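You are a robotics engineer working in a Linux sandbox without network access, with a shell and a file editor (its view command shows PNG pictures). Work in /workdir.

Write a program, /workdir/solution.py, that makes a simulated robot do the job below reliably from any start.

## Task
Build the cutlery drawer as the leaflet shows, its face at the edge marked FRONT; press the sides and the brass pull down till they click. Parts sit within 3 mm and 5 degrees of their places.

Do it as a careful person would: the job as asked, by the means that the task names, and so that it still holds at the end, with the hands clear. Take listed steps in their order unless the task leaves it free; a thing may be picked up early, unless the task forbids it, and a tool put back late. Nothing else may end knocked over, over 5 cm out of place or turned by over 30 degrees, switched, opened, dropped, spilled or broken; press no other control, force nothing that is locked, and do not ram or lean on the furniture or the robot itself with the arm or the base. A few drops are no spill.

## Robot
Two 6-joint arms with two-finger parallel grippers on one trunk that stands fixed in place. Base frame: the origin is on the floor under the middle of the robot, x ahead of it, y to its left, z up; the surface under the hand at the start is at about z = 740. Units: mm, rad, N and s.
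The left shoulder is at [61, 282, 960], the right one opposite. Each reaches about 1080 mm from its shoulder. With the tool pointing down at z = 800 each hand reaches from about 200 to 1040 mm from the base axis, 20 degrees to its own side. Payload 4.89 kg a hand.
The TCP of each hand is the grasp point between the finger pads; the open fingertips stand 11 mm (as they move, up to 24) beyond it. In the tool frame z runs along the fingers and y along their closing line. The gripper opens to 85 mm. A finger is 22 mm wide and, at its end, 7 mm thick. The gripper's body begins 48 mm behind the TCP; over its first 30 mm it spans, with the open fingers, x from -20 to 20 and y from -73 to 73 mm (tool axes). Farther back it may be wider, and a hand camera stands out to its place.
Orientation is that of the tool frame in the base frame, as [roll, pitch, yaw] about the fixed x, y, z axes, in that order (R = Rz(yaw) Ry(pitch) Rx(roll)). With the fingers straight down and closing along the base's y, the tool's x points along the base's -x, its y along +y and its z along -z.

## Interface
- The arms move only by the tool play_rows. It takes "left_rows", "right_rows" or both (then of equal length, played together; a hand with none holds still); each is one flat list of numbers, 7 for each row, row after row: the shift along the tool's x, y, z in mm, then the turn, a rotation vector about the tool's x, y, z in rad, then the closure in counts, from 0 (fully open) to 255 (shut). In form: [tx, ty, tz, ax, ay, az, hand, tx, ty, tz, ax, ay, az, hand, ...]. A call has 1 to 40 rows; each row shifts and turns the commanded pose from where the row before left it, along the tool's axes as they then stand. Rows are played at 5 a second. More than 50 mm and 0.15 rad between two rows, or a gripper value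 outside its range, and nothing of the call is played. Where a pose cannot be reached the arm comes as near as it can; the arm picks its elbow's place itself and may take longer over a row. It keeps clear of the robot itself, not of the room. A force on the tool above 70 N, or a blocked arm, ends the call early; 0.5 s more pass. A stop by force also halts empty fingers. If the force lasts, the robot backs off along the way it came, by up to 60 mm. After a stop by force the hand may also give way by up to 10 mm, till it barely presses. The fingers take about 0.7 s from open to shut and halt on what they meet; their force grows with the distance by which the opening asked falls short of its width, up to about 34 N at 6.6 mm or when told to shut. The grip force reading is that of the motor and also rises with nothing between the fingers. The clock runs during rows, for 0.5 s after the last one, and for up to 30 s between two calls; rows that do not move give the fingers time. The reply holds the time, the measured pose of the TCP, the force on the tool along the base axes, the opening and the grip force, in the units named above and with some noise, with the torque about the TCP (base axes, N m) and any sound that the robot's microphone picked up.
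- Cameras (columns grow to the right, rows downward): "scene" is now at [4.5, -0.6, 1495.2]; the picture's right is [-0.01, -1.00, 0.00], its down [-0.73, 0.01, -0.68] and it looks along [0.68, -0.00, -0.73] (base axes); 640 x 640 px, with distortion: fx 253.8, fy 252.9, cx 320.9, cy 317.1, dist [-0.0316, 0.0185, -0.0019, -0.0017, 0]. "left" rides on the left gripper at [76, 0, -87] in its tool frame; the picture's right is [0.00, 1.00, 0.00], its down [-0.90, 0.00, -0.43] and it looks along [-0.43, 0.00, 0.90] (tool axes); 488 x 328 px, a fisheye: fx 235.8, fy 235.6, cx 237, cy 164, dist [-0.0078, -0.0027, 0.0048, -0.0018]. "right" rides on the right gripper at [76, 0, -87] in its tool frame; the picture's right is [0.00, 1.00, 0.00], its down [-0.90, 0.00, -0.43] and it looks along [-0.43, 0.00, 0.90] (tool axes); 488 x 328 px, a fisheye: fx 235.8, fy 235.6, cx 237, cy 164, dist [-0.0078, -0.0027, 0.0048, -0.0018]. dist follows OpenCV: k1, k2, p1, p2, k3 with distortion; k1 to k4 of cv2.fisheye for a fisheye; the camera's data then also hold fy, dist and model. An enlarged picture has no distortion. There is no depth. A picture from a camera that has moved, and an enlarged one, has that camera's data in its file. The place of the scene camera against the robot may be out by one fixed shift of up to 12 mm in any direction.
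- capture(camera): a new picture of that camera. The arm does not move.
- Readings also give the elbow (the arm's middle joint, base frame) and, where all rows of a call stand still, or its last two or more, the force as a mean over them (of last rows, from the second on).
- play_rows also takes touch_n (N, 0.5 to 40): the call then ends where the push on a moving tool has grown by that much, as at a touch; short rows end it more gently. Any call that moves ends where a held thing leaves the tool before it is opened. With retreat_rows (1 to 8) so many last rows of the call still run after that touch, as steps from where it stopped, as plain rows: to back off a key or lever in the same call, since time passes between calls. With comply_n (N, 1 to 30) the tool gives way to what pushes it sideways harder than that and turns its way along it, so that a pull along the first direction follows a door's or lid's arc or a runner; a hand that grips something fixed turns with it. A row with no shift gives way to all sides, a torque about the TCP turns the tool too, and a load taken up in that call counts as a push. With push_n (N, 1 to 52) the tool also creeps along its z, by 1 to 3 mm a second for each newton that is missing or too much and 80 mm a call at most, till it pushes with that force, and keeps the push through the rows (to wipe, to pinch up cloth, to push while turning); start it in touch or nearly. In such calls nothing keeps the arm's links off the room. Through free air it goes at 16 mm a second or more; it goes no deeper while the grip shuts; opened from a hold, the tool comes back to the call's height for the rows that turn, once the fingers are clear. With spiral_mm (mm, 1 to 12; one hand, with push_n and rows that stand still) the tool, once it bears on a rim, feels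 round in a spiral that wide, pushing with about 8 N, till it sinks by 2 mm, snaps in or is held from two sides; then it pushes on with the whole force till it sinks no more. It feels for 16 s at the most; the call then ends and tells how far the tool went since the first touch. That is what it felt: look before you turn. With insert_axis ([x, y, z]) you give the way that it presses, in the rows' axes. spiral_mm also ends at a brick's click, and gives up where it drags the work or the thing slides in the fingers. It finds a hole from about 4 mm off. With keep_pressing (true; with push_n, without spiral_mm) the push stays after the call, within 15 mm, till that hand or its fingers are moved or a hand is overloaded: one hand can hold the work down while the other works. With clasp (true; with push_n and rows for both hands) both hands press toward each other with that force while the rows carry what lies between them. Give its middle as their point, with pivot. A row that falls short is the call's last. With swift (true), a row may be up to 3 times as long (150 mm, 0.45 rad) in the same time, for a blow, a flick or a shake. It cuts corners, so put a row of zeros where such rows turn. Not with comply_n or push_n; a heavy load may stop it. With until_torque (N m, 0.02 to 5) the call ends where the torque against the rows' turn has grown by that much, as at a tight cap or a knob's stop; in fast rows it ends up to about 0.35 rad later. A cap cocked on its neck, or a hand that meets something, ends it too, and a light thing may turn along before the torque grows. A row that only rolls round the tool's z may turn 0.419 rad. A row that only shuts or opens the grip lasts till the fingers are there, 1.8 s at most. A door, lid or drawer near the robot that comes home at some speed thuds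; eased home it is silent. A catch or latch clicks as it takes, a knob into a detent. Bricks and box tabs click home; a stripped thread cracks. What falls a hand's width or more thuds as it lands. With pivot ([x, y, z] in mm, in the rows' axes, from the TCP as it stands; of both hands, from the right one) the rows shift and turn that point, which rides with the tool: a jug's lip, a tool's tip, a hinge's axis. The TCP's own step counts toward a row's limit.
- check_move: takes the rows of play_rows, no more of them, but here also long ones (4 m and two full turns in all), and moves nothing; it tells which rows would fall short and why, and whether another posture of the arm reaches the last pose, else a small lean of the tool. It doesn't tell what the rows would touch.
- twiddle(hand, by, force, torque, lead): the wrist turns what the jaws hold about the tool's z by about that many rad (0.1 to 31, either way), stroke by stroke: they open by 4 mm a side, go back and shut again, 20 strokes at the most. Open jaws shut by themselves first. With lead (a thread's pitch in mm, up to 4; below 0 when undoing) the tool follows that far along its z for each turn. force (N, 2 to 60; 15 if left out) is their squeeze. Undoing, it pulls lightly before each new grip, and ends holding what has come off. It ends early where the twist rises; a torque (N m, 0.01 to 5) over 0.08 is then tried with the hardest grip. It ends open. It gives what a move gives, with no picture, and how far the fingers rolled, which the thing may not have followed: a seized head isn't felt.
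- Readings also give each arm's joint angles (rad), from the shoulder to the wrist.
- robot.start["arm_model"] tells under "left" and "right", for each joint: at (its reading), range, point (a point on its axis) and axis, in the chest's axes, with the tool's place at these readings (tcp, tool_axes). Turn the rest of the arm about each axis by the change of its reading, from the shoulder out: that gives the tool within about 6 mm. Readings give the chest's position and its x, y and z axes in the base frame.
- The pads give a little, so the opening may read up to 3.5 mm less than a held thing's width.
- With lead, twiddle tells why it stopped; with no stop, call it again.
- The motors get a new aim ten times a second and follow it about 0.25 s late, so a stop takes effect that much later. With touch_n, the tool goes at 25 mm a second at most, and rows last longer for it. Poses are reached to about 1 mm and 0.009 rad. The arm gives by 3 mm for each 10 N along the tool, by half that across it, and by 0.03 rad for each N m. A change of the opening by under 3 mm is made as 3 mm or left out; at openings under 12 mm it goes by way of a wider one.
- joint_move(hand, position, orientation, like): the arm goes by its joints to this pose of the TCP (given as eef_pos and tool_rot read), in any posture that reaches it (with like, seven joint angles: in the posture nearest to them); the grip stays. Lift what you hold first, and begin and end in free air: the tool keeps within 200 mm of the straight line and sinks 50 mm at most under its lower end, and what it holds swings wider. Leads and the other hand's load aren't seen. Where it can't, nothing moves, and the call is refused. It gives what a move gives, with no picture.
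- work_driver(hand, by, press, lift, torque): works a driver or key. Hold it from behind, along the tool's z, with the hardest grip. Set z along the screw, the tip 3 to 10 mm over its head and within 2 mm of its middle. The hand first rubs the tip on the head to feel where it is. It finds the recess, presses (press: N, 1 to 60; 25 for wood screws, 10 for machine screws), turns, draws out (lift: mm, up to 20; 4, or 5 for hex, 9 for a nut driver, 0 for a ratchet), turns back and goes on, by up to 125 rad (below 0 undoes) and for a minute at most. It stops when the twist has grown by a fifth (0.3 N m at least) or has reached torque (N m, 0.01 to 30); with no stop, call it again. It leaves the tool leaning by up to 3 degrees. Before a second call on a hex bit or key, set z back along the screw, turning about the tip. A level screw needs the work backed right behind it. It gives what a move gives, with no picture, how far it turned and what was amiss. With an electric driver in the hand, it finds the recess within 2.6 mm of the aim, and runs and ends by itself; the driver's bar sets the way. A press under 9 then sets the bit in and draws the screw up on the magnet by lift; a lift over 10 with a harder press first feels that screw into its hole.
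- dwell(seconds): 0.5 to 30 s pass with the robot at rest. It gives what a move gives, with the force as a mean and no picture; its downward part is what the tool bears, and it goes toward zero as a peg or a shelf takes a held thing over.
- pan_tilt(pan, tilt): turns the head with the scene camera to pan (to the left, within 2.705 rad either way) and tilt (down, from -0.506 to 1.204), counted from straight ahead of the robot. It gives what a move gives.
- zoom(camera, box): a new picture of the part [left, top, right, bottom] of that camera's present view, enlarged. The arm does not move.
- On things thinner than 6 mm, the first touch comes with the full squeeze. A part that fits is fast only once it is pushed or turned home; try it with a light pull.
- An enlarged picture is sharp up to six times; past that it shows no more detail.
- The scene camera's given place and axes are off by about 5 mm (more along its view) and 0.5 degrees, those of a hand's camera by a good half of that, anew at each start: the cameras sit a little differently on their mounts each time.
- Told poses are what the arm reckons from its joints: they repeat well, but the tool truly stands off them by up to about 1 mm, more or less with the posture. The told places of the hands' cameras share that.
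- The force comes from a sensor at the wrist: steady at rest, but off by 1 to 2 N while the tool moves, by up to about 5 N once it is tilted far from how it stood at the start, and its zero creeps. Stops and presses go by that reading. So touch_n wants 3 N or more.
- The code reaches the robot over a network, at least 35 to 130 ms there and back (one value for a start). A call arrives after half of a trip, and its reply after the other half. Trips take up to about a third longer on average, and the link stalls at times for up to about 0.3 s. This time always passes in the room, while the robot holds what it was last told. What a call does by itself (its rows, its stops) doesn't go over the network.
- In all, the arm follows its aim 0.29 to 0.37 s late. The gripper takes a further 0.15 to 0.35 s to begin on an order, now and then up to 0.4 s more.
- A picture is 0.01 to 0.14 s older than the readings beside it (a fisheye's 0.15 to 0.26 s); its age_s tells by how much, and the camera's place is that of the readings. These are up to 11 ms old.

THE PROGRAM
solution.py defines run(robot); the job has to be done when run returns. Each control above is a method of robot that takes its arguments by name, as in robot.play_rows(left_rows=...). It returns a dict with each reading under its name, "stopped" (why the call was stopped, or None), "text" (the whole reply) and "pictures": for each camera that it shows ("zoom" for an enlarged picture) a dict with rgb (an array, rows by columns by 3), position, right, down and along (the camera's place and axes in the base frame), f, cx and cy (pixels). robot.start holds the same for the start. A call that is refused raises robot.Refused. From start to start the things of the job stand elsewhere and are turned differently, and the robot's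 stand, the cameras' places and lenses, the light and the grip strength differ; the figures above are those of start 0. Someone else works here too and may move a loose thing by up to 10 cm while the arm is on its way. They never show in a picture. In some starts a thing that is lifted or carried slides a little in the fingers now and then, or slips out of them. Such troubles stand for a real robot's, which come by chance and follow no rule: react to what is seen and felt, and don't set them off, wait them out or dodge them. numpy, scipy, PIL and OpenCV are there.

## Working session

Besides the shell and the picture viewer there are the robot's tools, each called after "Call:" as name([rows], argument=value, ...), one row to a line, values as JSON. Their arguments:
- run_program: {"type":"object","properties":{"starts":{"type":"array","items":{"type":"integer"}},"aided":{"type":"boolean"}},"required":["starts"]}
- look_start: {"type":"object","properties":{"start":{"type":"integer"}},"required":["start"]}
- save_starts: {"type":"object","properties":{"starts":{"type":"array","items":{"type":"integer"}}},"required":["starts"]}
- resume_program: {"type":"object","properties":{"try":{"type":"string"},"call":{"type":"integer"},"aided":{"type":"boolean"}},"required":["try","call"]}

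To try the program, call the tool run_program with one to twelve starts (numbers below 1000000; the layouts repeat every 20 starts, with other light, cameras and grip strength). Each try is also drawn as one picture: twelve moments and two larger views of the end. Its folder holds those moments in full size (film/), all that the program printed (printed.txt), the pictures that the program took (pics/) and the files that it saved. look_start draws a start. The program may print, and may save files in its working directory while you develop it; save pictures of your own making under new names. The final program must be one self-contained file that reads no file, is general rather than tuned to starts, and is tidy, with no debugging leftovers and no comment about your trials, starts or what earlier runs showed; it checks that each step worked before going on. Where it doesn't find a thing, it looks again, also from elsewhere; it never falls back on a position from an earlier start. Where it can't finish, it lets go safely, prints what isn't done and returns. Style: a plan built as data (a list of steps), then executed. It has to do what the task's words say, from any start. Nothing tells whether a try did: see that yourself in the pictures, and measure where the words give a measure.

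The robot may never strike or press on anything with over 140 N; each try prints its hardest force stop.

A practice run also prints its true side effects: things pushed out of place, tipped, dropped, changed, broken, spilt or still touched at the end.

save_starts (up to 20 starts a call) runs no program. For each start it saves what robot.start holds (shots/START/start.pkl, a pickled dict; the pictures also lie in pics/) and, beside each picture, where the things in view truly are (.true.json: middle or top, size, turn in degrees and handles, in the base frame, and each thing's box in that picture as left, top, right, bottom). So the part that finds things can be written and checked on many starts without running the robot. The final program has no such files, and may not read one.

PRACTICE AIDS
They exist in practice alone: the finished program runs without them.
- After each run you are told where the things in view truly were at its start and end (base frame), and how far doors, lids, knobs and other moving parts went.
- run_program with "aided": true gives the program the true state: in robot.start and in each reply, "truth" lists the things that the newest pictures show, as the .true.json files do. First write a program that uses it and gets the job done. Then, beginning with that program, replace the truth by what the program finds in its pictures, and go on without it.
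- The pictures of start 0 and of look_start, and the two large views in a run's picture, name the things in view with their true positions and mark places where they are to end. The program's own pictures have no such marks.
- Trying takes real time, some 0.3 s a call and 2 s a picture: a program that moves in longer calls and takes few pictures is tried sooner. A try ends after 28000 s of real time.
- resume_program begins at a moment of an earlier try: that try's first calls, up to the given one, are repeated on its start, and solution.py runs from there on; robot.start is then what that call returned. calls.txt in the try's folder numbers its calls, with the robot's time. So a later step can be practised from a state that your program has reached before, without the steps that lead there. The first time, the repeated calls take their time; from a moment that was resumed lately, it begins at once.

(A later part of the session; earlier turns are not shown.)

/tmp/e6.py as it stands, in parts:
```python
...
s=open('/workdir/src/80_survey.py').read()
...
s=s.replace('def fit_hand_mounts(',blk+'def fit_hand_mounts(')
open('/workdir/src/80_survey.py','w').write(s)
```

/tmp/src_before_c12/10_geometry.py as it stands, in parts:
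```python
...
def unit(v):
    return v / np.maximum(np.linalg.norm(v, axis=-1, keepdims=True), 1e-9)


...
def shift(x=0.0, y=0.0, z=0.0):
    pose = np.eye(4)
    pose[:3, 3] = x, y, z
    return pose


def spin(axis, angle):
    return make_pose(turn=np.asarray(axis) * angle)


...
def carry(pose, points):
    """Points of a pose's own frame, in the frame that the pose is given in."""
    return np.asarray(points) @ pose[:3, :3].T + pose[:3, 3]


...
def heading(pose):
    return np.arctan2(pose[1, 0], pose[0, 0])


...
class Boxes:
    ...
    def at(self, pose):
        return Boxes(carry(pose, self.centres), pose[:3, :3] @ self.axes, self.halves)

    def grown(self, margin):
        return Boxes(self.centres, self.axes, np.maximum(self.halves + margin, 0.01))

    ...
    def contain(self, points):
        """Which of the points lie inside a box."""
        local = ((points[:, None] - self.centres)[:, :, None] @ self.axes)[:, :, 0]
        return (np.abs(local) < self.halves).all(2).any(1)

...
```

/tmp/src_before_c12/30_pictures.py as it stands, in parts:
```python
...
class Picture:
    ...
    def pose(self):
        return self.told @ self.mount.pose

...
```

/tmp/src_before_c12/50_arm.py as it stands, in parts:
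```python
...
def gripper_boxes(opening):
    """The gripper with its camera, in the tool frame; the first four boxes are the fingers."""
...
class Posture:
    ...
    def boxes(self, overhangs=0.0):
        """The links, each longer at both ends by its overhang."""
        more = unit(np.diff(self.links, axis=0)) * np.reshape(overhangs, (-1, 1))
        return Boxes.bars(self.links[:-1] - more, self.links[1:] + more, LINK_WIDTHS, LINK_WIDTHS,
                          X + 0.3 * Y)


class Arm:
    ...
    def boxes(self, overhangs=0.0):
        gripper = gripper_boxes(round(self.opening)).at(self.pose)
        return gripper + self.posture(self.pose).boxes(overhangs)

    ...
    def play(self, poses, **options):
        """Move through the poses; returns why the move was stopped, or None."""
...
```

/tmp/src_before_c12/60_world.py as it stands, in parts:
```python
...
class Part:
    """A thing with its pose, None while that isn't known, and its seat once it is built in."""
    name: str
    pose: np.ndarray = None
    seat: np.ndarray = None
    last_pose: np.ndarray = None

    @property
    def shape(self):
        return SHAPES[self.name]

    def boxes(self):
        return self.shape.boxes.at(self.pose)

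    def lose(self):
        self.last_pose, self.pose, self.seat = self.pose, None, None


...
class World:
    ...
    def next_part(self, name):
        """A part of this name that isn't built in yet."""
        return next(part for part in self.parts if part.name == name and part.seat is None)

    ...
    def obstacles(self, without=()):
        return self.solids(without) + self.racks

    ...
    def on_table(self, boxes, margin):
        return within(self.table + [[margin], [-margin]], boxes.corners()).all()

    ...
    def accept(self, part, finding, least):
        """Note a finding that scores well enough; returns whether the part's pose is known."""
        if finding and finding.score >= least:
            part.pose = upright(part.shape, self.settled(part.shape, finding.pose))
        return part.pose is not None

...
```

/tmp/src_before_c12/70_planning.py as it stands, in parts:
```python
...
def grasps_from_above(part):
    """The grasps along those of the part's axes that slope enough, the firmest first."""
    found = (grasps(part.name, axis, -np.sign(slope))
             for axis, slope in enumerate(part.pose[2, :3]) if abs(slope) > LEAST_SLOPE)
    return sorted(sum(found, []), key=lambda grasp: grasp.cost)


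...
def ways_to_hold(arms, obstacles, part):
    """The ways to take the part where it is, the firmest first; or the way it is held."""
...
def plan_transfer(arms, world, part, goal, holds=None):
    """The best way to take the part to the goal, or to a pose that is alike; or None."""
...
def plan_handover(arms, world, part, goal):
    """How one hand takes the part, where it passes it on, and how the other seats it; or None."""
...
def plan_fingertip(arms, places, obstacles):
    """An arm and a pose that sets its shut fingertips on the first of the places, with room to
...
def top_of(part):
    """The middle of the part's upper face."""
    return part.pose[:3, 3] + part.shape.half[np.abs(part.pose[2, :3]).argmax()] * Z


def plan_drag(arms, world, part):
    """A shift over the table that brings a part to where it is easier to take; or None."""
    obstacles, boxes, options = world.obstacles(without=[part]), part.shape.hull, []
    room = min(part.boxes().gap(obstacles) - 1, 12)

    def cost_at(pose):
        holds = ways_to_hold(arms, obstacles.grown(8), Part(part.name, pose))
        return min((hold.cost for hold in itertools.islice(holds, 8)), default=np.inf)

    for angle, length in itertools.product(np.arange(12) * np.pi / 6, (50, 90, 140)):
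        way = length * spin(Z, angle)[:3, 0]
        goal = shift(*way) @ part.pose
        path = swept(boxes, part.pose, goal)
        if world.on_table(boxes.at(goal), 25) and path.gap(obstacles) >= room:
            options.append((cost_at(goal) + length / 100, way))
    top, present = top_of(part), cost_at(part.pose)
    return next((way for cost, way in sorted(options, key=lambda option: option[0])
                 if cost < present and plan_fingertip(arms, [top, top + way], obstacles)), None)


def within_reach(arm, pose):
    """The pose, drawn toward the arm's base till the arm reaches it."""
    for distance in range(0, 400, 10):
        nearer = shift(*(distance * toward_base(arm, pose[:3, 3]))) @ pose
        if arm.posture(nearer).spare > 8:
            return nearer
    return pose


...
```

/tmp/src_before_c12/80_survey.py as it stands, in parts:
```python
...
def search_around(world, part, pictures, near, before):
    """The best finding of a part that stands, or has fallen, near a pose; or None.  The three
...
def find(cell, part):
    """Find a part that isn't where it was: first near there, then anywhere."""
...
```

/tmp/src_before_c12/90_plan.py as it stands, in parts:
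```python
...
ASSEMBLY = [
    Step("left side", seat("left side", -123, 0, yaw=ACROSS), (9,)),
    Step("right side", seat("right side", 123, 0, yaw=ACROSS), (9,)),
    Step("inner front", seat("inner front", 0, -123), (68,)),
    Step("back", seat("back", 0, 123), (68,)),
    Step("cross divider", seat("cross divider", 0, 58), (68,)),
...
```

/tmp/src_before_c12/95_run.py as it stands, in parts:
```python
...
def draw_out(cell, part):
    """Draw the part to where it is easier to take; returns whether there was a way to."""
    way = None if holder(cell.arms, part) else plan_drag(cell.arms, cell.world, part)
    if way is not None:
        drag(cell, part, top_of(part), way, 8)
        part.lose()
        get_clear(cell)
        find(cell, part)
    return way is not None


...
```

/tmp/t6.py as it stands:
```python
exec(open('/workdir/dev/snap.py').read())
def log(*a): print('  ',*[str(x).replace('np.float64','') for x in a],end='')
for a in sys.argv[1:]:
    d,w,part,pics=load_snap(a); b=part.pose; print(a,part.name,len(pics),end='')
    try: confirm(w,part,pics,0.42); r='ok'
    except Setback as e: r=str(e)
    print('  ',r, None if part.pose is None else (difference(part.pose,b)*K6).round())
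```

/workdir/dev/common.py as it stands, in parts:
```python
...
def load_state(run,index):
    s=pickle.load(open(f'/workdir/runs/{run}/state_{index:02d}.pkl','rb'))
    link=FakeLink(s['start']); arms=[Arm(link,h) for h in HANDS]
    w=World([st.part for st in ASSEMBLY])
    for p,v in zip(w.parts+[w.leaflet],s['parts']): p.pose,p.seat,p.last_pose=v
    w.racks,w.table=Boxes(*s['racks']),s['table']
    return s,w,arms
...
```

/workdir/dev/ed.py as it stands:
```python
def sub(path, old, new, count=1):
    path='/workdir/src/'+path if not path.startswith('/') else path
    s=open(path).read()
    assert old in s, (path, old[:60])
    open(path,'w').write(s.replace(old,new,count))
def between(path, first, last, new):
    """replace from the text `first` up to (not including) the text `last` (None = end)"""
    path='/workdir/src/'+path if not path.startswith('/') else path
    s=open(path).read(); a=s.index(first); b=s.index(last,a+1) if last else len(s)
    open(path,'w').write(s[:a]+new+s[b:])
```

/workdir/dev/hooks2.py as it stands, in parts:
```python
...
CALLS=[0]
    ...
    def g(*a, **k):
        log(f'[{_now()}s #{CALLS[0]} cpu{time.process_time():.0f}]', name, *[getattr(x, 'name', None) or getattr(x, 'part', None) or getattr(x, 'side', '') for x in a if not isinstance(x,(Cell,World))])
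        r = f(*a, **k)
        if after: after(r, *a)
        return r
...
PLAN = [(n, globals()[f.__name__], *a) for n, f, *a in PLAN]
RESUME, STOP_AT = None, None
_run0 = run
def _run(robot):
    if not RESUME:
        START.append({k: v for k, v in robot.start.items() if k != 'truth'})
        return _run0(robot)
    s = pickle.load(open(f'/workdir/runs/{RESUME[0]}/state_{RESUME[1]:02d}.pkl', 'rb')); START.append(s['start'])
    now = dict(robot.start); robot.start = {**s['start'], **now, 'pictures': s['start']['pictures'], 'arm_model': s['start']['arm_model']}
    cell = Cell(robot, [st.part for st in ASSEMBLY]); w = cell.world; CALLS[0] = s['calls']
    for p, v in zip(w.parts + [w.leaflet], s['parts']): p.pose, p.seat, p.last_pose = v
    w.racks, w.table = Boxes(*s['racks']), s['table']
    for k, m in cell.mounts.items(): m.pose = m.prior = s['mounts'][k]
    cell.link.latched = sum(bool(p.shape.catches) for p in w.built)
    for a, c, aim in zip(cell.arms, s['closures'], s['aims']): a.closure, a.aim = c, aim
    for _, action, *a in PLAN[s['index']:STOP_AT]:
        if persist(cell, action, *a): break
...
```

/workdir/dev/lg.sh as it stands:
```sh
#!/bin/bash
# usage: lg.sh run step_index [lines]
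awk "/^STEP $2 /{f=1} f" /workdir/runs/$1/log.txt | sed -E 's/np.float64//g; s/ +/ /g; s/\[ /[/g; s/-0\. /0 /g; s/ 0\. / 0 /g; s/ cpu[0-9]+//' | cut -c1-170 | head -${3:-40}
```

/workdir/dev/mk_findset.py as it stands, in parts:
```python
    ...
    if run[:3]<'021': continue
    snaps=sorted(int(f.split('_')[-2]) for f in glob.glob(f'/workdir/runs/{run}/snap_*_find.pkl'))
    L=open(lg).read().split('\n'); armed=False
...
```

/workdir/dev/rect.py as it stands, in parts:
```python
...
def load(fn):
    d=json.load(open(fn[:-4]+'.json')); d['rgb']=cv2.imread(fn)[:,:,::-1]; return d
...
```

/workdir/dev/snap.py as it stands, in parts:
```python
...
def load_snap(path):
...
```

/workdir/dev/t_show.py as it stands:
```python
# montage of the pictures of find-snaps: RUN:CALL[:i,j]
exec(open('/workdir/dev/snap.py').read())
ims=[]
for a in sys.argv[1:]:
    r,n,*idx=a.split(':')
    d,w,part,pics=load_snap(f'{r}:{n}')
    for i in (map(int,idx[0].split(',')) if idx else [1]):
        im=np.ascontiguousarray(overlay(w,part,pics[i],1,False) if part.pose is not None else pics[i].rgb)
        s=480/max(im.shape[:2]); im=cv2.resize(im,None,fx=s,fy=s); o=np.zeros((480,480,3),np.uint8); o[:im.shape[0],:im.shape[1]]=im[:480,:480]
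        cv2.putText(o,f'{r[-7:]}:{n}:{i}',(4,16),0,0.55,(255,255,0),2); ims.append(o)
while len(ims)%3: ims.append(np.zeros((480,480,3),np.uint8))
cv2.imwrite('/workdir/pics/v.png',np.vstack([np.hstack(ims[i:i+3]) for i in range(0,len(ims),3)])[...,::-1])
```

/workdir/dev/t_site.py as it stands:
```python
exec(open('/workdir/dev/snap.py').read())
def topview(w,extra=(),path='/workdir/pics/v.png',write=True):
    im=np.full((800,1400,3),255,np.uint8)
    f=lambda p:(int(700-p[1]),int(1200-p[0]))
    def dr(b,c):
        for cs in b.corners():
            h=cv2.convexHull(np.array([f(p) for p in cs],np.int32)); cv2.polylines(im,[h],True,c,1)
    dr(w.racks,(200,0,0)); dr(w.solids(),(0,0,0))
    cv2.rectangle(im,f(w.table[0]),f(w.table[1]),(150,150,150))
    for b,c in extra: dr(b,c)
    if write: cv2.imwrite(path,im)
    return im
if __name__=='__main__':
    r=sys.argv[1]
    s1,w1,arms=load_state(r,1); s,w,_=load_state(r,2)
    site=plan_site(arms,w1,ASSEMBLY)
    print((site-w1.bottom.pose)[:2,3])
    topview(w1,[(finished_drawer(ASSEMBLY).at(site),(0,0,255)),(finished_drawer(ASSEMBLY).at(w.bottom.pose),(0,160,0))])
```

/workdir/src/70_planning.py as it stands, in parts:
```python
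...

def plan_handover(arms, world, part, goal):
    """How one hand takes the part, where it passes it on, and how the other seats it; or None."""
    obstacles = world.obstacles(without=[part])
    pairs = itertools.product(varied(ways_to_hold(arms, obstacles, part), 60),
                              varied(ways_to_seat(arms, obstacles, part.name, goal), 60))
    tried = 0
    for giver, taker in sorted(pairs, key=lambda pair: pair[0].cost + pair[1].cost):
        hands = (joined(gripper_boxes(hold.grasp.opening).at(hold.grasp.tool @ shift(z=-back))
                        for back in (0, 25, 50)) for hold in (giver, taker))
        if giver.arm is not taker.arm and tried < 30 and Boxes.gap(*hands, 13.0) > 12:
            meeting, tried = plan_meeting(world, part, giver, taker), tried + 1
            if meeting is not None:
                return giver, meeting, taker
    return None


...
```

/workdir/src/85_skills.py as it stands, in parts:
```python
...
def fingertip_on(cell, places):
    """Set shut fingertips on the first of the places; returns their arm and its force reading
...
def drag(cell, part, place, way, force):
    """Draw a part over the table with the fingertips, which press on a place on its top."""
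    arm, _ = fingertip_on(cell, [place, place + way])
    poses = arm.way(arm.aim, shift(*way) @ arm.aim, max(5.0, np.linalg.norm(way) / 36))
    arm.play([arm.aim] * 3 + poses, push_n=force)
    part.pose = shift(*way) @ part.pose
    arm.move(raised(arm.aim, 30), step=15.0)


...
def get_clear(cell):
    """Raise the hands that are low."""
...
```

View /workdir/pics/v.png

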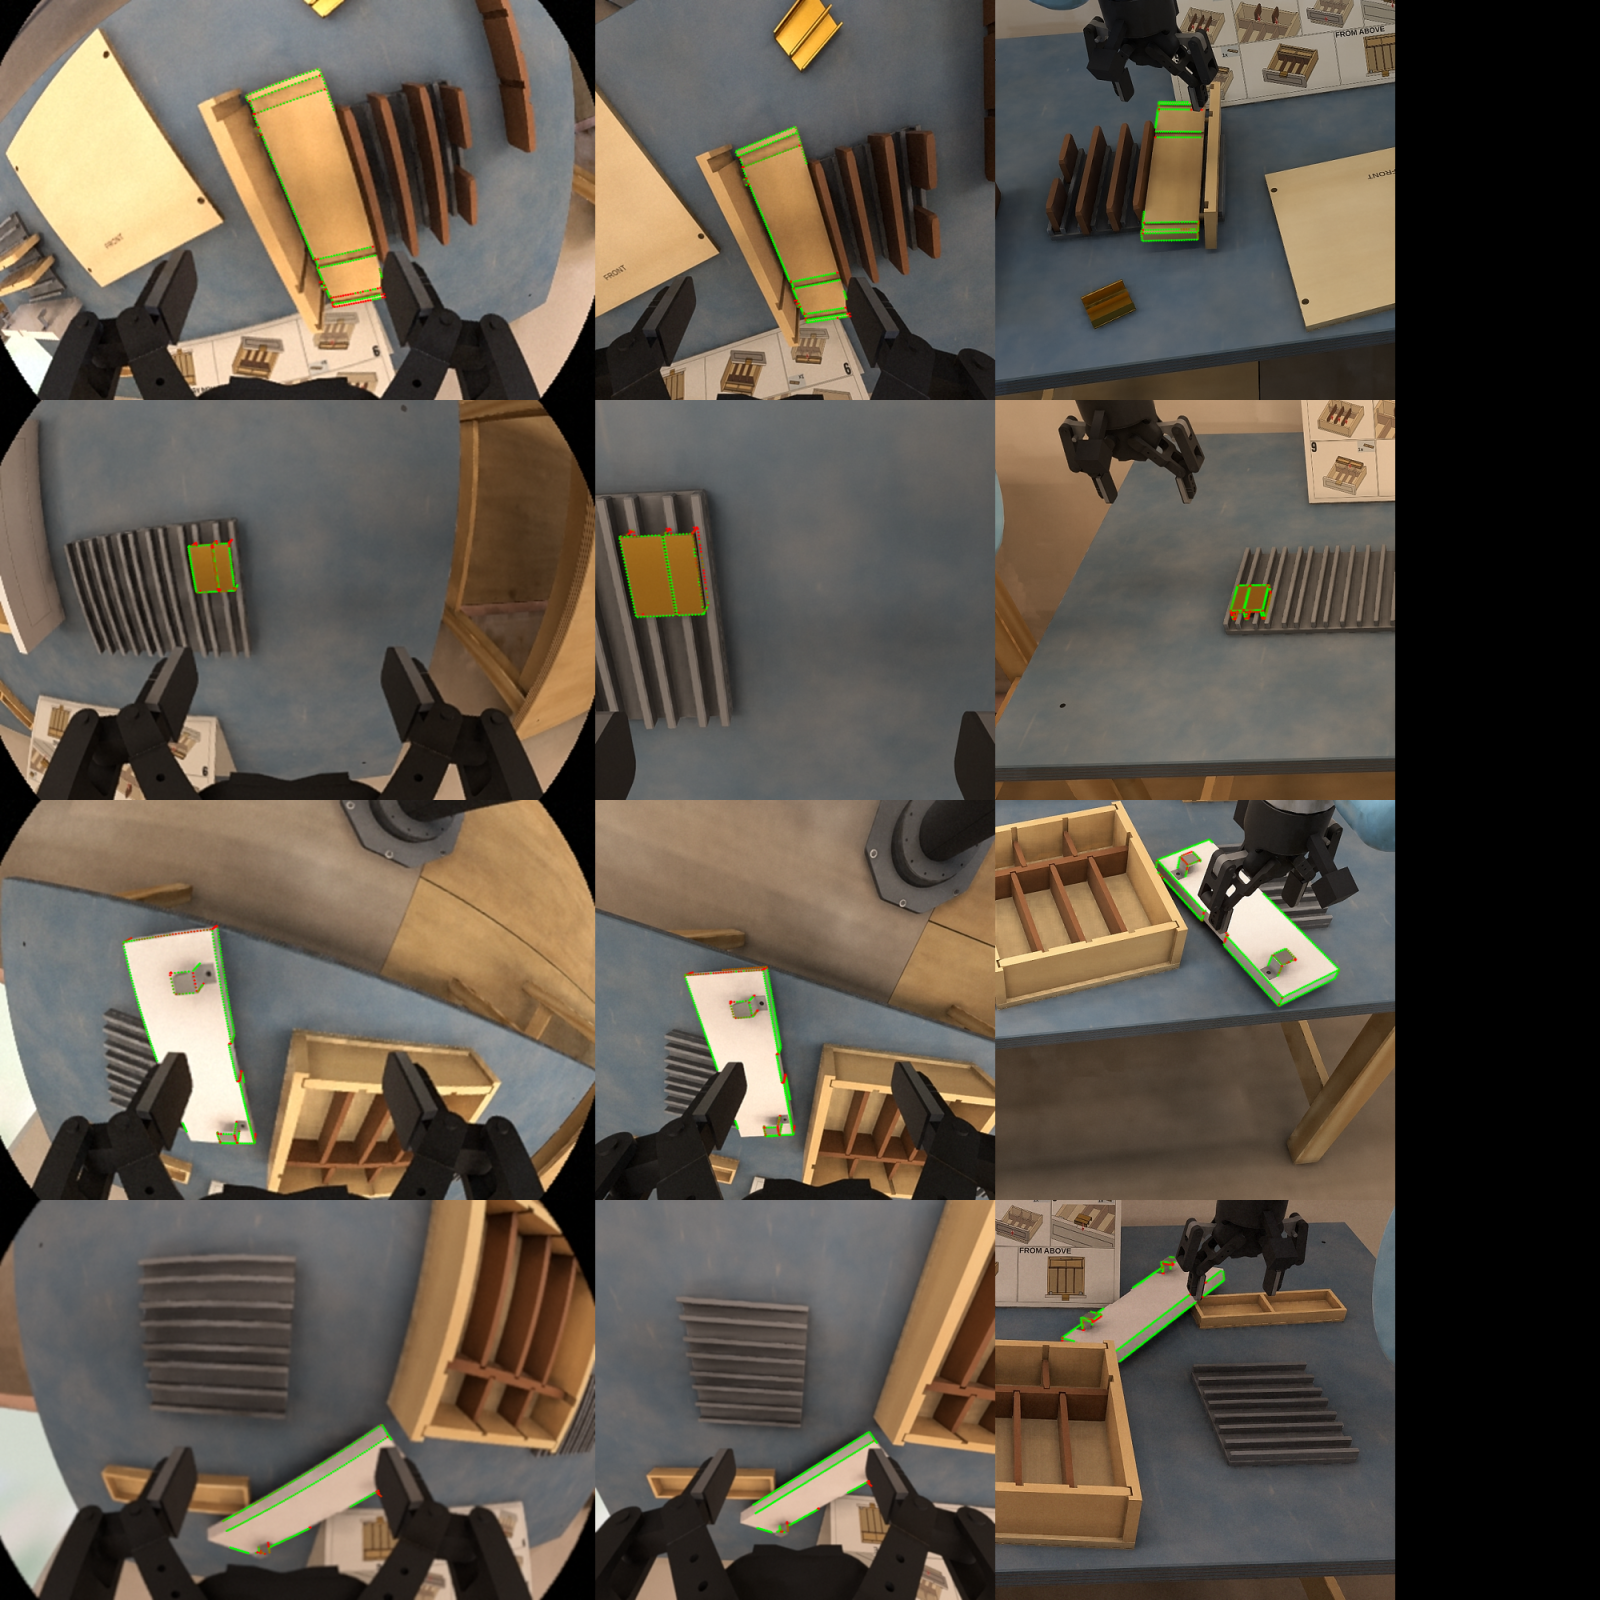

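```bash
cd /workdir && export OMP_NUM_THREADS=1 OPENBLAS_NUM_THREADS=1 && python3 /tmp/t6.py 028_start26:583; cat > dev/mk_fallen.py <<'E'
# collect worlds with a found fallen part for planning tests
exec(open('/workdir/dev/snap.py').read())
import os
out=pickle.load(open('/workdir/data/fallen.pkl','rb')) if os.path.exists('/workdir/data/fallen.pkl') else {}
for a in sys.argv[1:]:
    d,w,part,pics=load_snap(a)
    f=search_around(w,part,pics,d['last'],None); w.accept(part,f,0.4)
    out[a]=part.pose; print(a,part.name,f.score,part.pose[:3,3])
pickle.dump(out,open('/workdir/data/fallen.pkl','wb'))
E
python3 dev/mk_fallen.py 028_start28:193 028_start23:913 028_start26:580 027_start184:467; ls runs/028_start27 | grep find | tr '\n' ' ' | sed 's/snap_//g; s/_find.pkl//g'; bash dev/lg.sh 028_start27 10 90 | grep -vE "scores|reach|found|drawer" | cut -c1-200; cat dev/t_find3.py | head -30
```

```text
028_start26:583 face 1      scores ((0.72), (0.72))   ok [-2.  0. -2.  2. -1. -2.]
028_start28:193 left side 0.8602840820826905 [824.78 172.82 773.22]
028_start23:913 pull 0.703645761292524 [830.9  306.52 758.  ]
028_start26:580 face 0.7314885226053677 [ 623.59 -339.14  772.99]
027_start184:467 face 0.8196657709106826 [1017.94 -331.91  763.31]
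038 044 095 1003 1007 1013 1017 1034 1039 1046 1053 1057 1062 1069 1075 108 1094 1098 1106 1112 112 1135 1141 1145 1151 1178 1182 1187 1193 1214 1218 1222 1226 1252 1257 1263 1269 126 1290 1294 1300 1306 130 1331 1335 1342 1349 1369 1373 1379 1385 265 451 455 464 471 491 495 508 520 524 530 536 556 560 566 572 585 597 601 615 691 695 703 709 732 736 740 747 769 774 780 786 805 809 815 821 825 829 836 842 860 865 872 879 910 916 922 928 937 941 948 952 969 974 979 984 STEP 10 #433 short divider
[842s #433] build_in short divider
[842s #433] pick short divider
 confirm [0 0.5 0 0. 0 -2. ] err None
 confirm [0 0.1 0 0 0 -7.2] err None
transfer left 1.2276322384806138
[857s #444] insert left short divider 
 call 445 play_rows | | heard thud
 TESTDROP short divider [697.16 152.58 864.7 ] opening 0.0
SETBACK the short divider slipped out of the left hand
[861s #446] get_clear
[861s #446] build_in short divider
[861s #446] find short divider
[861s #446] look_for short divider 
 at [569.98 15.49 843.34] up [0.01 0.02 1. ] err None
 at [569.46 16. 843.75] up [0. 0 1.] err None
 at [569.32 16.15 843.82] up [0. 0.01 1. ] err None
 at [569.47 16.26 843.52] up [0.01 0.02 1. ] err None
[941s #485] look_for short divider 
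 at [571.45 15.89 842.24] up [0.09 0 1. ] err None
 at [684.73 243.19 755.77] up [0.01 0.84 0.54] err None
[958s #495] park short divider
[958s #495] drag short divider 
[986s #501] get_clear
[990s #503] find short divider
[990s #503] look_for short divider 
 at [640.31 232.99 744.44] up [-0.01 1. 0.01] err None
[994s #508] park short divider
[994s #508] drag short divider 
 call 512 play_rows | stopped in row 14 (left hand): the force on the tool passed its limit at 85 N (the reading | heard 
[1015s #513] get_clear
[1018s #515] find short divider
[1018s #515] look_for short divider 
 at [591.11 68.39 813.85] up [-0.03 0.06 1. ] err None
 at [588.92 68.72 814.14] up [0.04 0.08 1. ] err None
 at [584.41 67.22 823.64] up [0.05 0.04 1. ] err None
 at [560.83 65.63 849.08] up [-0.02 0.07 1. ] err None
[1090s #550] look_for short divider 
 at [630.44 128.64 774.75] up [-0.02 0 1. ] err None
 at [595.82 11.16 780.88] up [-0.22 -0.04 0.98] err None
 at [625.18 128.52 774.51] up [-0.01 0 1. ] err None
 at [638.31 237.26 744.04] up [0 1. -0.01] err None
[1138s #572] park short divider
[1138s #572] drag short divider 
 call 576 play_rows | stopped in row 13 (left hand): the force on the tool passed its limit at 87 N (the reading | heard 
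[1167s #578] get_clear
[1170s #580] find short divider
[1170s #580] look_for short divider 
 at [637.46 237.31 744.18] up [0 1. 0.01] err None
[1175s #585] park short divider
[1175s #585] drag short divider 
 call 589 play_rows | stopped in row 13 (left hand): the force on the tool passed its limit at 80 N (the reading | heard 
[1196s #590] get_clear
[1199s #592] find short divider
[1199s #592] look_for short divider 
 at [632.36 236.54 744.5 ] up [-0.01 1. 0.01] err None
SETBACK no hand can take the short divider to its seat
[1204s #597] get_clear
[1204s #597] build_in short divider
[1204s #597] find short divider
[1204s #597] look_for short divider 
 at [632.69 236.45 744.19] up [0 1. 0.01] err None
[1208s #601] park short divider
[1208s #601] drag short divider 
[1231s #607] get_clear
[1234s #609] find short divider
[1234s #609] look_for short divider 
 at [606.67 252.08 744.3 ] up [0 -1. 0.01] err None
[1240s #615] park short divider
# regression: search_around on the first look_for after each drop.  args: TAG 0|1
exec(open('/workdir/dev/snap.py').read())
out={}
for run,seq in pickle.load(open('/workdir/data/findset.pkl','rb'))[int(sys.argv[2])::2]:
    prev=None
    for n in seq[:3]:
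        d,w,part,pics=load_snap(f'{run}:{n}'); t=time.process_time()
        r=search_around(w,part,pics,d['last'],*([prev] if search_around.__code__.co_argcount>4 else [])); prev=r
        out[f'{run}:{n}']=(part.name,r and r.score,r and r.pose,time.process_time()-t)
pickle.dump(out,open(f'/tmp/find_{sys.argv[1]}_{sys.argv[2]}.pkl','wb'))
```

```bash
cd /workdir && export OMP_NUM_THREADS=1 OPENBLAS_NUM_THREADS=1 && python3 dev/mk_fallen.py 028_start27:585 028_start27:508 && cat > dev/t_fallen.py <<'E'
exec(open('/workdir/dev/t_site.py').read().split("if __name__")[0])
F=pickle.load(open('/workdir/data/fallen.pkl','rb')); ims=[]
for a in (sys.argv[1:] or F):
    d,w,part,pics=load_snap(a); part.pose=F[a]; _,_,arms=load_state(a.split(':')[0],1)
    step=next(s for s in ASSEMBLY if s.part==part.name); goal=w.bottom.pose@step.seat; t=time.time()
    holds=list(ways_to_hold(arms,w.obstacles(without=[part]),part))
    tr=plan_transfer(arms,w,part,goal); ho=plan_handover(arms,w,part,goal); way=plan_drag(arms,w,part)
    print(a,part.name,'holds',len(holds),'transfer',tr and tr.cost,'handover',ho is not None,'drag',way,round(time.time()-t,1))
    ex=[(part.boxes(),(0,0,255))]
    if way is not None:
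        ex.append((part.shape.boxes.at(shift(*way)@part.pose),(0,160,0)))
        arm,pose=plan_fingertip(arms,[top_of(part),top_of(part)+way],w.obstacles(without=[part])); ex.append((gripper_boxes(0).at(pose)[:4],(200,0,200)))
    im=topview(w,ex,write=False); y,x=int(1200-part.pose[0,3]),int(700-part.pose[1,3]); im=np.pad(im,((300,300),(300,300),(0,0)),constant_values=255)[y+50:y+550,x+50:x+550].copy()
    cv2.putText(im,a,(4,16),0,0.55,(0,0,0),1); ims.append(im)
while len(ims)%3: ims.append(np.zeros((500,500,3),np.uint8))
cv2.imwrite('/workdir/pics/v.png',np.vstack([np.hstack(ims[i:i+3]) for i in range(0,len(ims),3)]))
E
python3 dev/t_fallen.py; grep -A3 "^ *589" runs/028_start27/calls.txt | cut -c1-400; python3 dev/t_show.py 028_start27:585:0,1,2 && cp pics/v.png pics/v2.png && python3 dev/t_fallen.py >/dev/null
```

```text
028_start27:585 short divider 0.8184384491267397 [637.45 237.31 744.  ]
028_start27:508 short divider 0.8570280154772487 [640.31 232.99 744.  ]
028_start28:193 left side holds 0 transfer None handover False drag None 1.9
028_start23:913 pull holds 0 transfer None handover False drag [45.   77.94  0.  ] 2.7
028_start26:580 face holds 540 transfer None handover True drag None 3.2
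027_start184:467 face holds 30 transfer None handover True drag [ -70.   -121.24    0.  ] 3.0
028_start27:585 short divider holds 0 transfer None handover False drag [-45.    77.94   0.  ] 4.9
028_start27:508 short divider holds 0 transfer None handover False drag [-45.    77.94   0.  ] 4.8
589 1194.3 s play_rows
590 1195.7 s play_rows
591 1197.6 s play_rows
592 1198.9 s play_rows
```

View /workdir/pics/v.png

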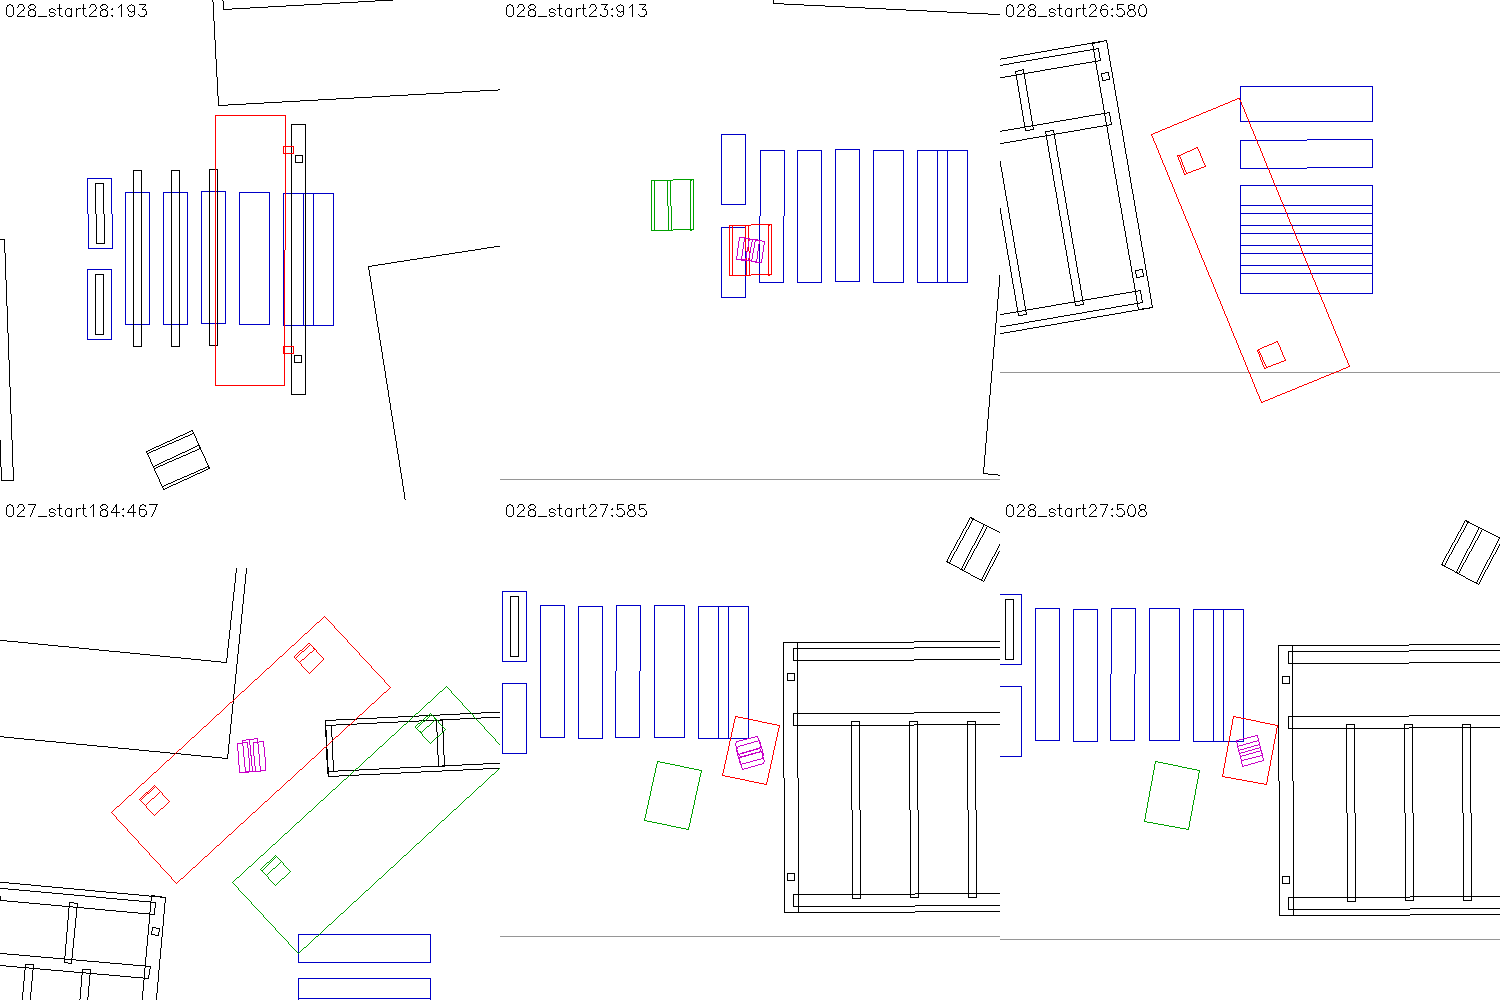

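View /workdir/pics/v2.png

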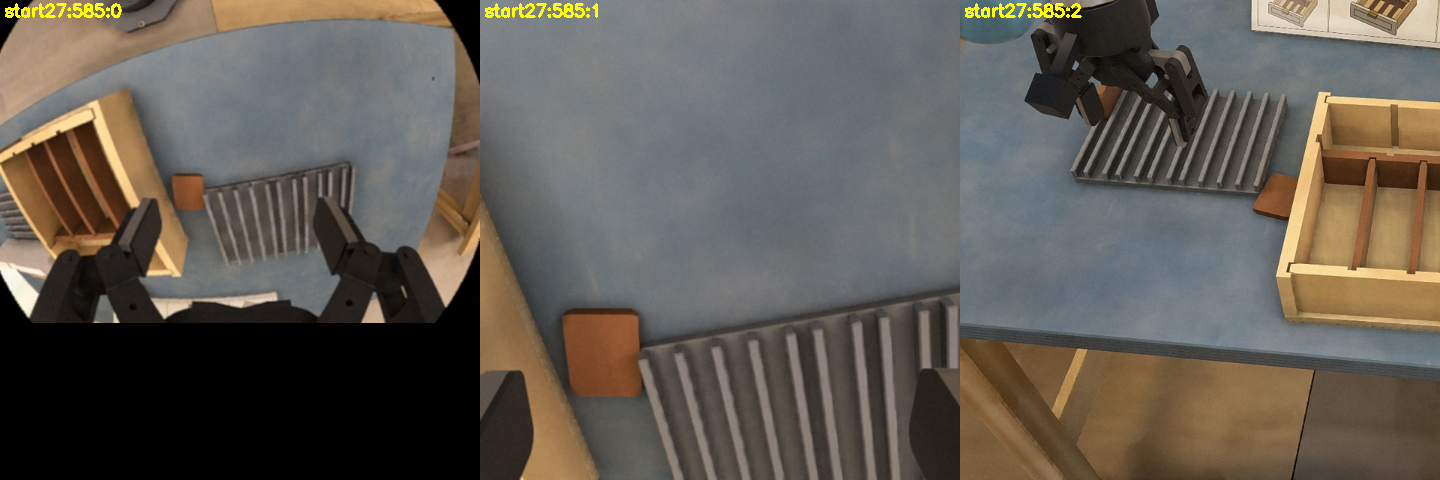

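```bash
cd /workdir && export OMP_NUM_THREADS=1 OPENBLAS_NUM_THREADS=1 && python3 - <<'E'
exec(open('/workdir/dev/ed.py').read())
between('70_planning.py','def plan_drag','def within_reach','''def plan_drag(arms, world, part):
    """A shift over the table that brings a part to where it is easier to take; or None.  It
    should brush little and go along the part's length, and not the way the part has snagged."""
    obstacles, options = world.obstacles(without=[part]), []
    points = carry(part.pose, np.mgrid[-1:1:21j, -1:1:5j, -1:1:5j].reshape(3, -1).T * part.shape.half)

    def brushing(way):
        return np.mean([obstacles.grown(margin).contain(points + way) for margin in (-3, 3, 12)])

    def cost_at(pose):
        holds = ways_to_hold(arms, obstacles.grown(8), Part(part.name, pose))
        return min((hold.cost for hold in itertools.islice(holds, 8)), default=np.inf)

    for angle, length in itertools.product(np.arange(12) * np.pi / 6, (50, 90, 140)):
        way = length * spin(Z, heading(part.pose) + angle)[:3, 0]
        goal = shift(*way) @ part.pose
        brushed = [brushing(share * way) for share in np.linspace(0, 1, 8)]
        if (world.on_table(part.shape.hull.at(goal), 25) and max(brushed) < brushed[0] + 0.02
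                and all(unit(way) @ snag < 0.8 for snag in part.snags)):
            effort = length * (0.01 + 0.2 * np.mean(brushed)) + 20 * brushed[0] * abs(np.sin(angle))
            options.append((cost_at(goal) + effort, way))
    top, present = top_of(part), cost_at(part.pose)
    return next((way for cost, way in sorted(options, key=lambda option: option[0]) if cost < present
                 and plan_fingertip(arms, np.linspace(top, top + way, 6), obstacles)), None)


''')
sub('60_world.py','''    """A thing with its pose, None while that isn't known, and its seat once it is built in."""''','''    """A thing with its pose, None while that isn't known, its seat once it is built in, and the
    directions in which it wouldn't be dragged."""''')
sub('60_world.py',"    last_pose: np.ndarray = None\n","    last_pose: np.ndarray = None\n    snags: tuple = ()\n")
sub('95_run.py','''        drag(cell, part, top_of(part), way, 8)
        part.lose()
        get_clear(cell)
        find(cell, part)
''','''        before = part.pose[:3, 3]
        drag(cell, part, top_of(part), way, 8)
        part.lose()
        get_clear(cell)
        find(cell, part)
        followed = np.linalg.norm(part.pose[:3, 3] - before) > 25
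        part.snags = () if followed else (*part.snags, unit(way))
''')
sub('85_skills.py','''    arm, _ = fingertip_on(cell, [place, place + way])
    poses = arm.way(arm.aim, shift(*way) @ arm.aim, max(5.0, np.linalg.norm(way) / 36))
    arm.play([arm.aim] * 3 + poses, push_n=force)
''','''    arm, _ = fingertip_on(cell, np.linspace(place, place + way, 6))
    poses = arm.way(arm.aim, shift(*way) @ arm.aim, max(5.0, np.linalg.norm(way) / 36))
    arm.play([arm.aim] * 3 + poses, push_n=force, touch_n=force + 18)
''')
E
python3 dev/t_fallen.py
```

```text
028_start28:193 left side holds 0 transfer None handover False drag None 3.3
028_start23:913 pull holds 0 transfer None handover False drag [-90.    -0.44   0.  ] 3.1
028_start26:580 face holds 540 transfer None handover True drag None 4.2
027_start184:467 face holds 30 transfer None handover True drag None 3.6
028_start27:585 short divider holds 0 transfer None handover False drag [-88.01  18.82   0.  ] 3.8
028_start27:508 short divider holds 0 transfer None handover False drag [-88.46  16.58   0.  ] 3.8
```

View /workdir/pics/v.png

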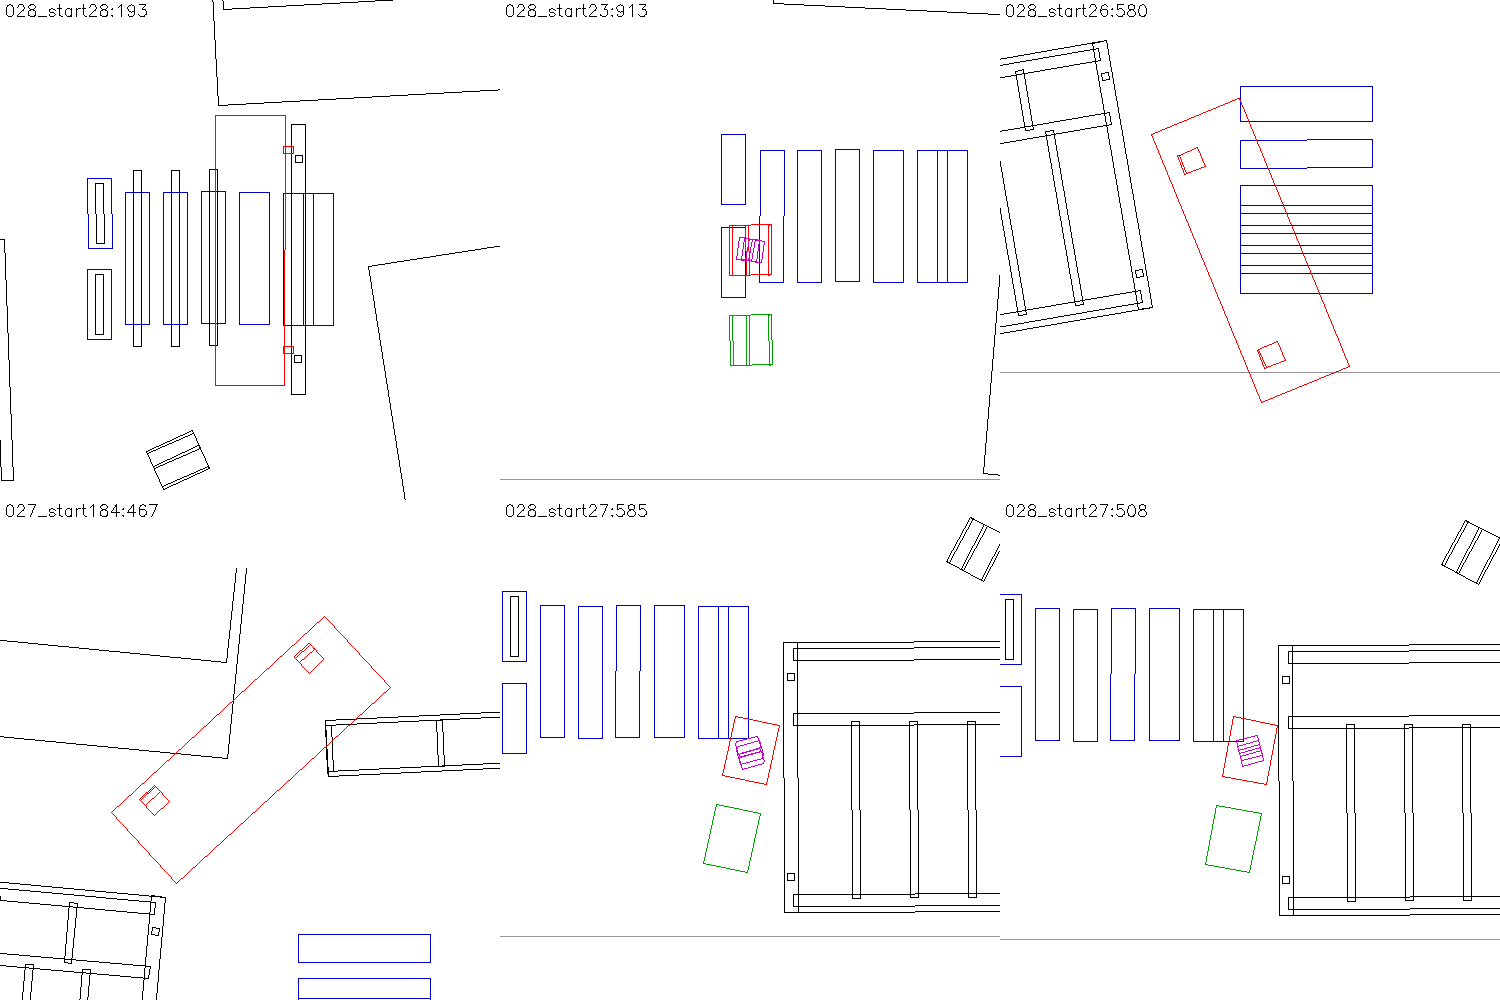

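```bash
cd /workdir && export OMP_NUM_THREADS=1 OPENBLAS_NUM_THREADS=1 && python3 - <<'E'
exec(open('/workdir/dev/snap.py').read())
F=pickle.load(open('/workdir/data/fallen.pkl','rb'))
a='028_start28:193'
d,w,part,pics=load_snap(a); part.pose=F[a]; _,_,arms=load_state(a.split(':')[0],1)
print(w.table, part.pose)
obstacles=w.obstacles(without=[part])
points = carry(part.pose, np.mgrid[-1:1:21j, -1:1:5j, -1:1:5j].reshape(3, -1).T * part.shape.half)
for L in (50,90,140,180):
    way=np.array([-L,0,0.]); goal=shift(*way)@part.pose
    b=[np.mean([obstacles.grown(m).contain(points+s*way) for m in (-3,3,12)]) for s in np.linspace(0,1,8)]
    print(L,w.on_table(part.shape.hull.at(goal),25),np.round(b,3),[len(list(ways_to_hold(arms,obstacles.grown(g),Part(part.name,goal)))) for g in (0,8)], plan_fingertip(arms,np.linspace(top_of(part),top_of(part)+way,6),obstacles) is not None)
print(sorted({(round(g.tool[0,3])) for g in grasps_from_above(part)}))
E
```

```text
[[ 552. -700.]
 [1250.  580.]] [[  1.     0.     0.   824.78]
 [ -0.     0.14   0.99 172.82]
 [  0.    -0.99   0.14 773.22]
 [  0.     0.     0.     1.  ]]
50 True [0.23 0.23 0.23 0.22 0.23 0.22 0.23 0.22] [0, 0] True
90 True [0.23 0.23 0.23 0.23 0.22 0.21 0.2  0.18] [30, 0] True
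140 False [0.23 0.22 0.23 0.21 0.2  0.17 0.15 0.13] [134, 92] True
180 False [0.23 0.23 0.22 0.2  0.17 0.14 0.11 0.08] [262, 204] True
[-76, -75, -74, -72, -70, -68, -66, -65, -64, -46, -45, -44, -42, -40, -38, -36, -35, -34, -26, -25, -24, -22, -20, -18, -16, -15, -14, -6, -5, -4, -2, 0, 2, 4, 5, 6, 14, 15, 16, 18, 20, 22, 24, 25, 26, 34, 35, 36, 38, 40, 42, 44, 45, 46, 64, 65, 66, 68, 70, 72, 74, 75, 76]
```

```bash
cd /workdir && export OMP_NUM_THREADS=1 OPENBLAS_NUM_THREADS=1 && python3 - <<'E'
exec(open('/workdir/dev/ed.py').read())
sub('70_planning.py','''        if (world.on_table(part.shape.hull.at(goal), 25) and max(brushed) < brushed[0] + 0.02
''','''        if (world.on_table(core.at(goal), 45) and max(brushed) < brushed[0] + 0.02
''')
sub('70_planning.py','''    obstacles, options = world.obstacles(without=[part]), []
    points = carry(part.pose, np.mgrid[-1:1:21j, -1:1:5j, -1:1:5j].reshape(3, -1).T * part.shape.half)
''','''    obstacles, half, options = world.obstacles(without=[part]), part.shape.half, []
    points = carry(part.pose, np.mgrid[-1:1:21j, -1:1:5j, -1:1:5j].reshape(3, -1).T * half)
    core = part.shape.hull.grown(-half / 2)
''')
sub('/workdir/dev/hooks2.py','''    for _, action, *a in PLAN[s['index']:STOP_AT]:''','''    if LOST:
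        CALLS[0] = LOST[0]; p = w.next_part(LOST[1]); p.pose = shift(*LOST[2]); p.lose()
        for a in cell.arms: a.aim, a.closure = a.pose, int(round(255 * (1 - min(a.opening / 85, 1))))
        get_clear(cell)
    for _, action, *a in PLAN[s['index']:STOP_AT]:''')
sub('/workdir/dev/hooks2.py',"RESUME, STOP_AT = None, None","RESUME, STOP_AT, LOST = None, None, None")
E
python3 dev/t_fallen.py 028_start28:193; bash dev/lg.sh 028_start28 2 16; bash dev/lg.sh 028_start23 13 26 | grep -E "STEP|TEST|\] "; bash dev/lg.sh 028_start27 11 26 | grep -E "STEP|TEST|\] "
cat > dev/x_a.py <<'E'
RESUME=('028_start28',2); STOP_AT=4; LOST=(188,'left side',(825,173,850))
E
bash dev/build.sh dev/hooks.py dev/hooks2.py dev/x_a.py
```

```text
028_start28:193 left side holds 0 transfer None handover False drag [-140.      0.33    0.  ] 3.6
STEP 2 #174 left side
[352s #174] build_in left side
[352s #174] pick left side
 scores ((0.88), (0.88))
 confirm [-0.3 0.2 0 0. 0 -1.8] err None
 scores ((0.9), (0.87))
 confirm [0. -0.1 0 0. 0 0 ] err None
transfer left 1.7948026893071107
[373s #186] insert left left side 
 call 187 play_rows | | heard thud
 TESTDROP left side [808.57 135.71 896.51] opening 0.0
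SETBACK the left side slipped out of the left hand
[376s #188] get_clear
[376s #188] build_in left side
[376s #188] find left side
[376s #188] look_for left side 
STEP 13 #820 pull
[1353s #820] build_in pull
[1353s #820] pick pull
 confirm [-1. -0.3 0 0 0 -9.2] err None
 confirm [-1.5 0.3 0 0. 0 3.8] err None
[1376s #834] insert left pull 
 TESTDROP pull [812.48 270.67 837.5 ] opening 0.0
[1380s #836] get_clear
[1383s #838] build_in pull
[1383s #838] find pull
[1383s #838] look_for pull 
 at [820.04 302.77 759.45] up [0. -0.02 1. ] err None
 at [821.47 302.84 757.27] up [0 -0.02 1. ] err None
[1392s #847] park pull
[1392s #847] drag pull 
[1412s #852] get_clear
[1416s #854] find pull
[1416s #854] look_for pull 
 at [823.44 306.55 758.82] up [0.01 -0.03 1. ] err None
STEP 11 #671 short divider
[1344s #671] build_in short divider
[1344s #671] pick short divider
 confirm [0 0.7 0 0 0 -6.3] err None
 confirm [0.2 0.1 0 0 0 -3.2] err None
[1366s #684] insert left short divider 
 TESTDROP short divider [723.66 209.92 864.8 ] opening 0.0
[1371s #686] get_clear
[1371s #686] build_in short divider
[1371s #686] find short divider
[1371s #686] look_for short divider 
 at [570.2 66.46 838.79] up [0.01 -0.06 1. ] err None
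 at [562.45 116.8 845.19] up [0. -0.01 1. ] err None
 at [570.02 12.67 842.45] up [0. 0 1.] err None
 at [570.76 12.28 841.64] up [0.01 -0.02 1. ] err None
[1441s #723] look_for short divider 
 at [569.33 12.05 840.82] up [0.01 0.02 1. ] err None
```

Call:
resume_program(try="028_start28", call=188)

```text
start 28: the program ran to its end; ended at 2678 s after 633 calls; force stops 0; side effects: none; picture: runs/030_start28/film.png
truly, at the start (base frame, mm): drawer bottom middle [694.0, -77.0, 746.0], turned 99.0 degrees; inner front middle [725.0, -395.0, 784.0], turned -90.0 degrees; drawer back middle [770.0, -395.0, 784.0], turned -90.0 degrees; cross divider middle [726.0, -234.0, 762.0], turned -179.0 degrees; long divider middle [815.0, 210.0, 772.0], turned 0.0 degrees; long divider middle [815.0, 248.0, 772.0], turned 0.0 degrees; long divider middle [815.0, 286.0, 772.0], turned 0.0 degrees; short divider middle [769.0, 324.0, 772.0], turned 0.0 degrees; short divider middle [861.0, 324.0, 772.0], turned 0.0 degrees; drawer face middle [898.0, -395.0, 787.0], turned 87.0 degrees; top till middle [1068.0, -407.0, 751.0], turned 96.0 degrees; left drawer side middle [815.0, 169.0, 779.0], turned -90.0 degrees; right drawer side middle [815.0, 125.0, 779.0], turned -90.0 degrees; edge pull middle [920.0, -75.0, 748.0], turned -153.0 degrees
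truly, at the end (base frame, mm): drawer bottom middle [694.0, -96.0, 746.0], turned 99.0 degrees; inner front middle [725.0, -395.0, 784.0], turned -90.0 degrees; drawer back middle [770.0, -395.0, 784.0], turned -90.0 degrees; cross divider middle [714.0, 420.0, 762.0], turned -178.0 degrees; long divider middle [815.0, 212.0, 773.0], turned 0.0 degrees; long divider middle [815.0, 248.0, 772.0], turned 0.0 degrees; long divider middle [815.0, 286.0, 772.0], turned 0.0 degrees; short divider middle [769.0, 324.0, 772.0], turned 0.0 degrees; short divider middle [861.0, 324.0, 772.0], turned 0.0 degrees; drawer face middle [854.0, -454.0, 787.0], turned 87.0 degrees; top till middle [1068.0, -407.0, 751.0], turned 96.0 degrees; left drawer side middle [824.0, 169.0, 772.0], turned -90.0 degrees; right drawer side middle [815.0, 121.0, 780.0], turned -90.0 degrees; edge pull middle [614.0, 246.0, 748.0], turned -65.0 degrees; leaflet middle [1091.0, -15.0, 873.0], turned -85.0 degrees
```

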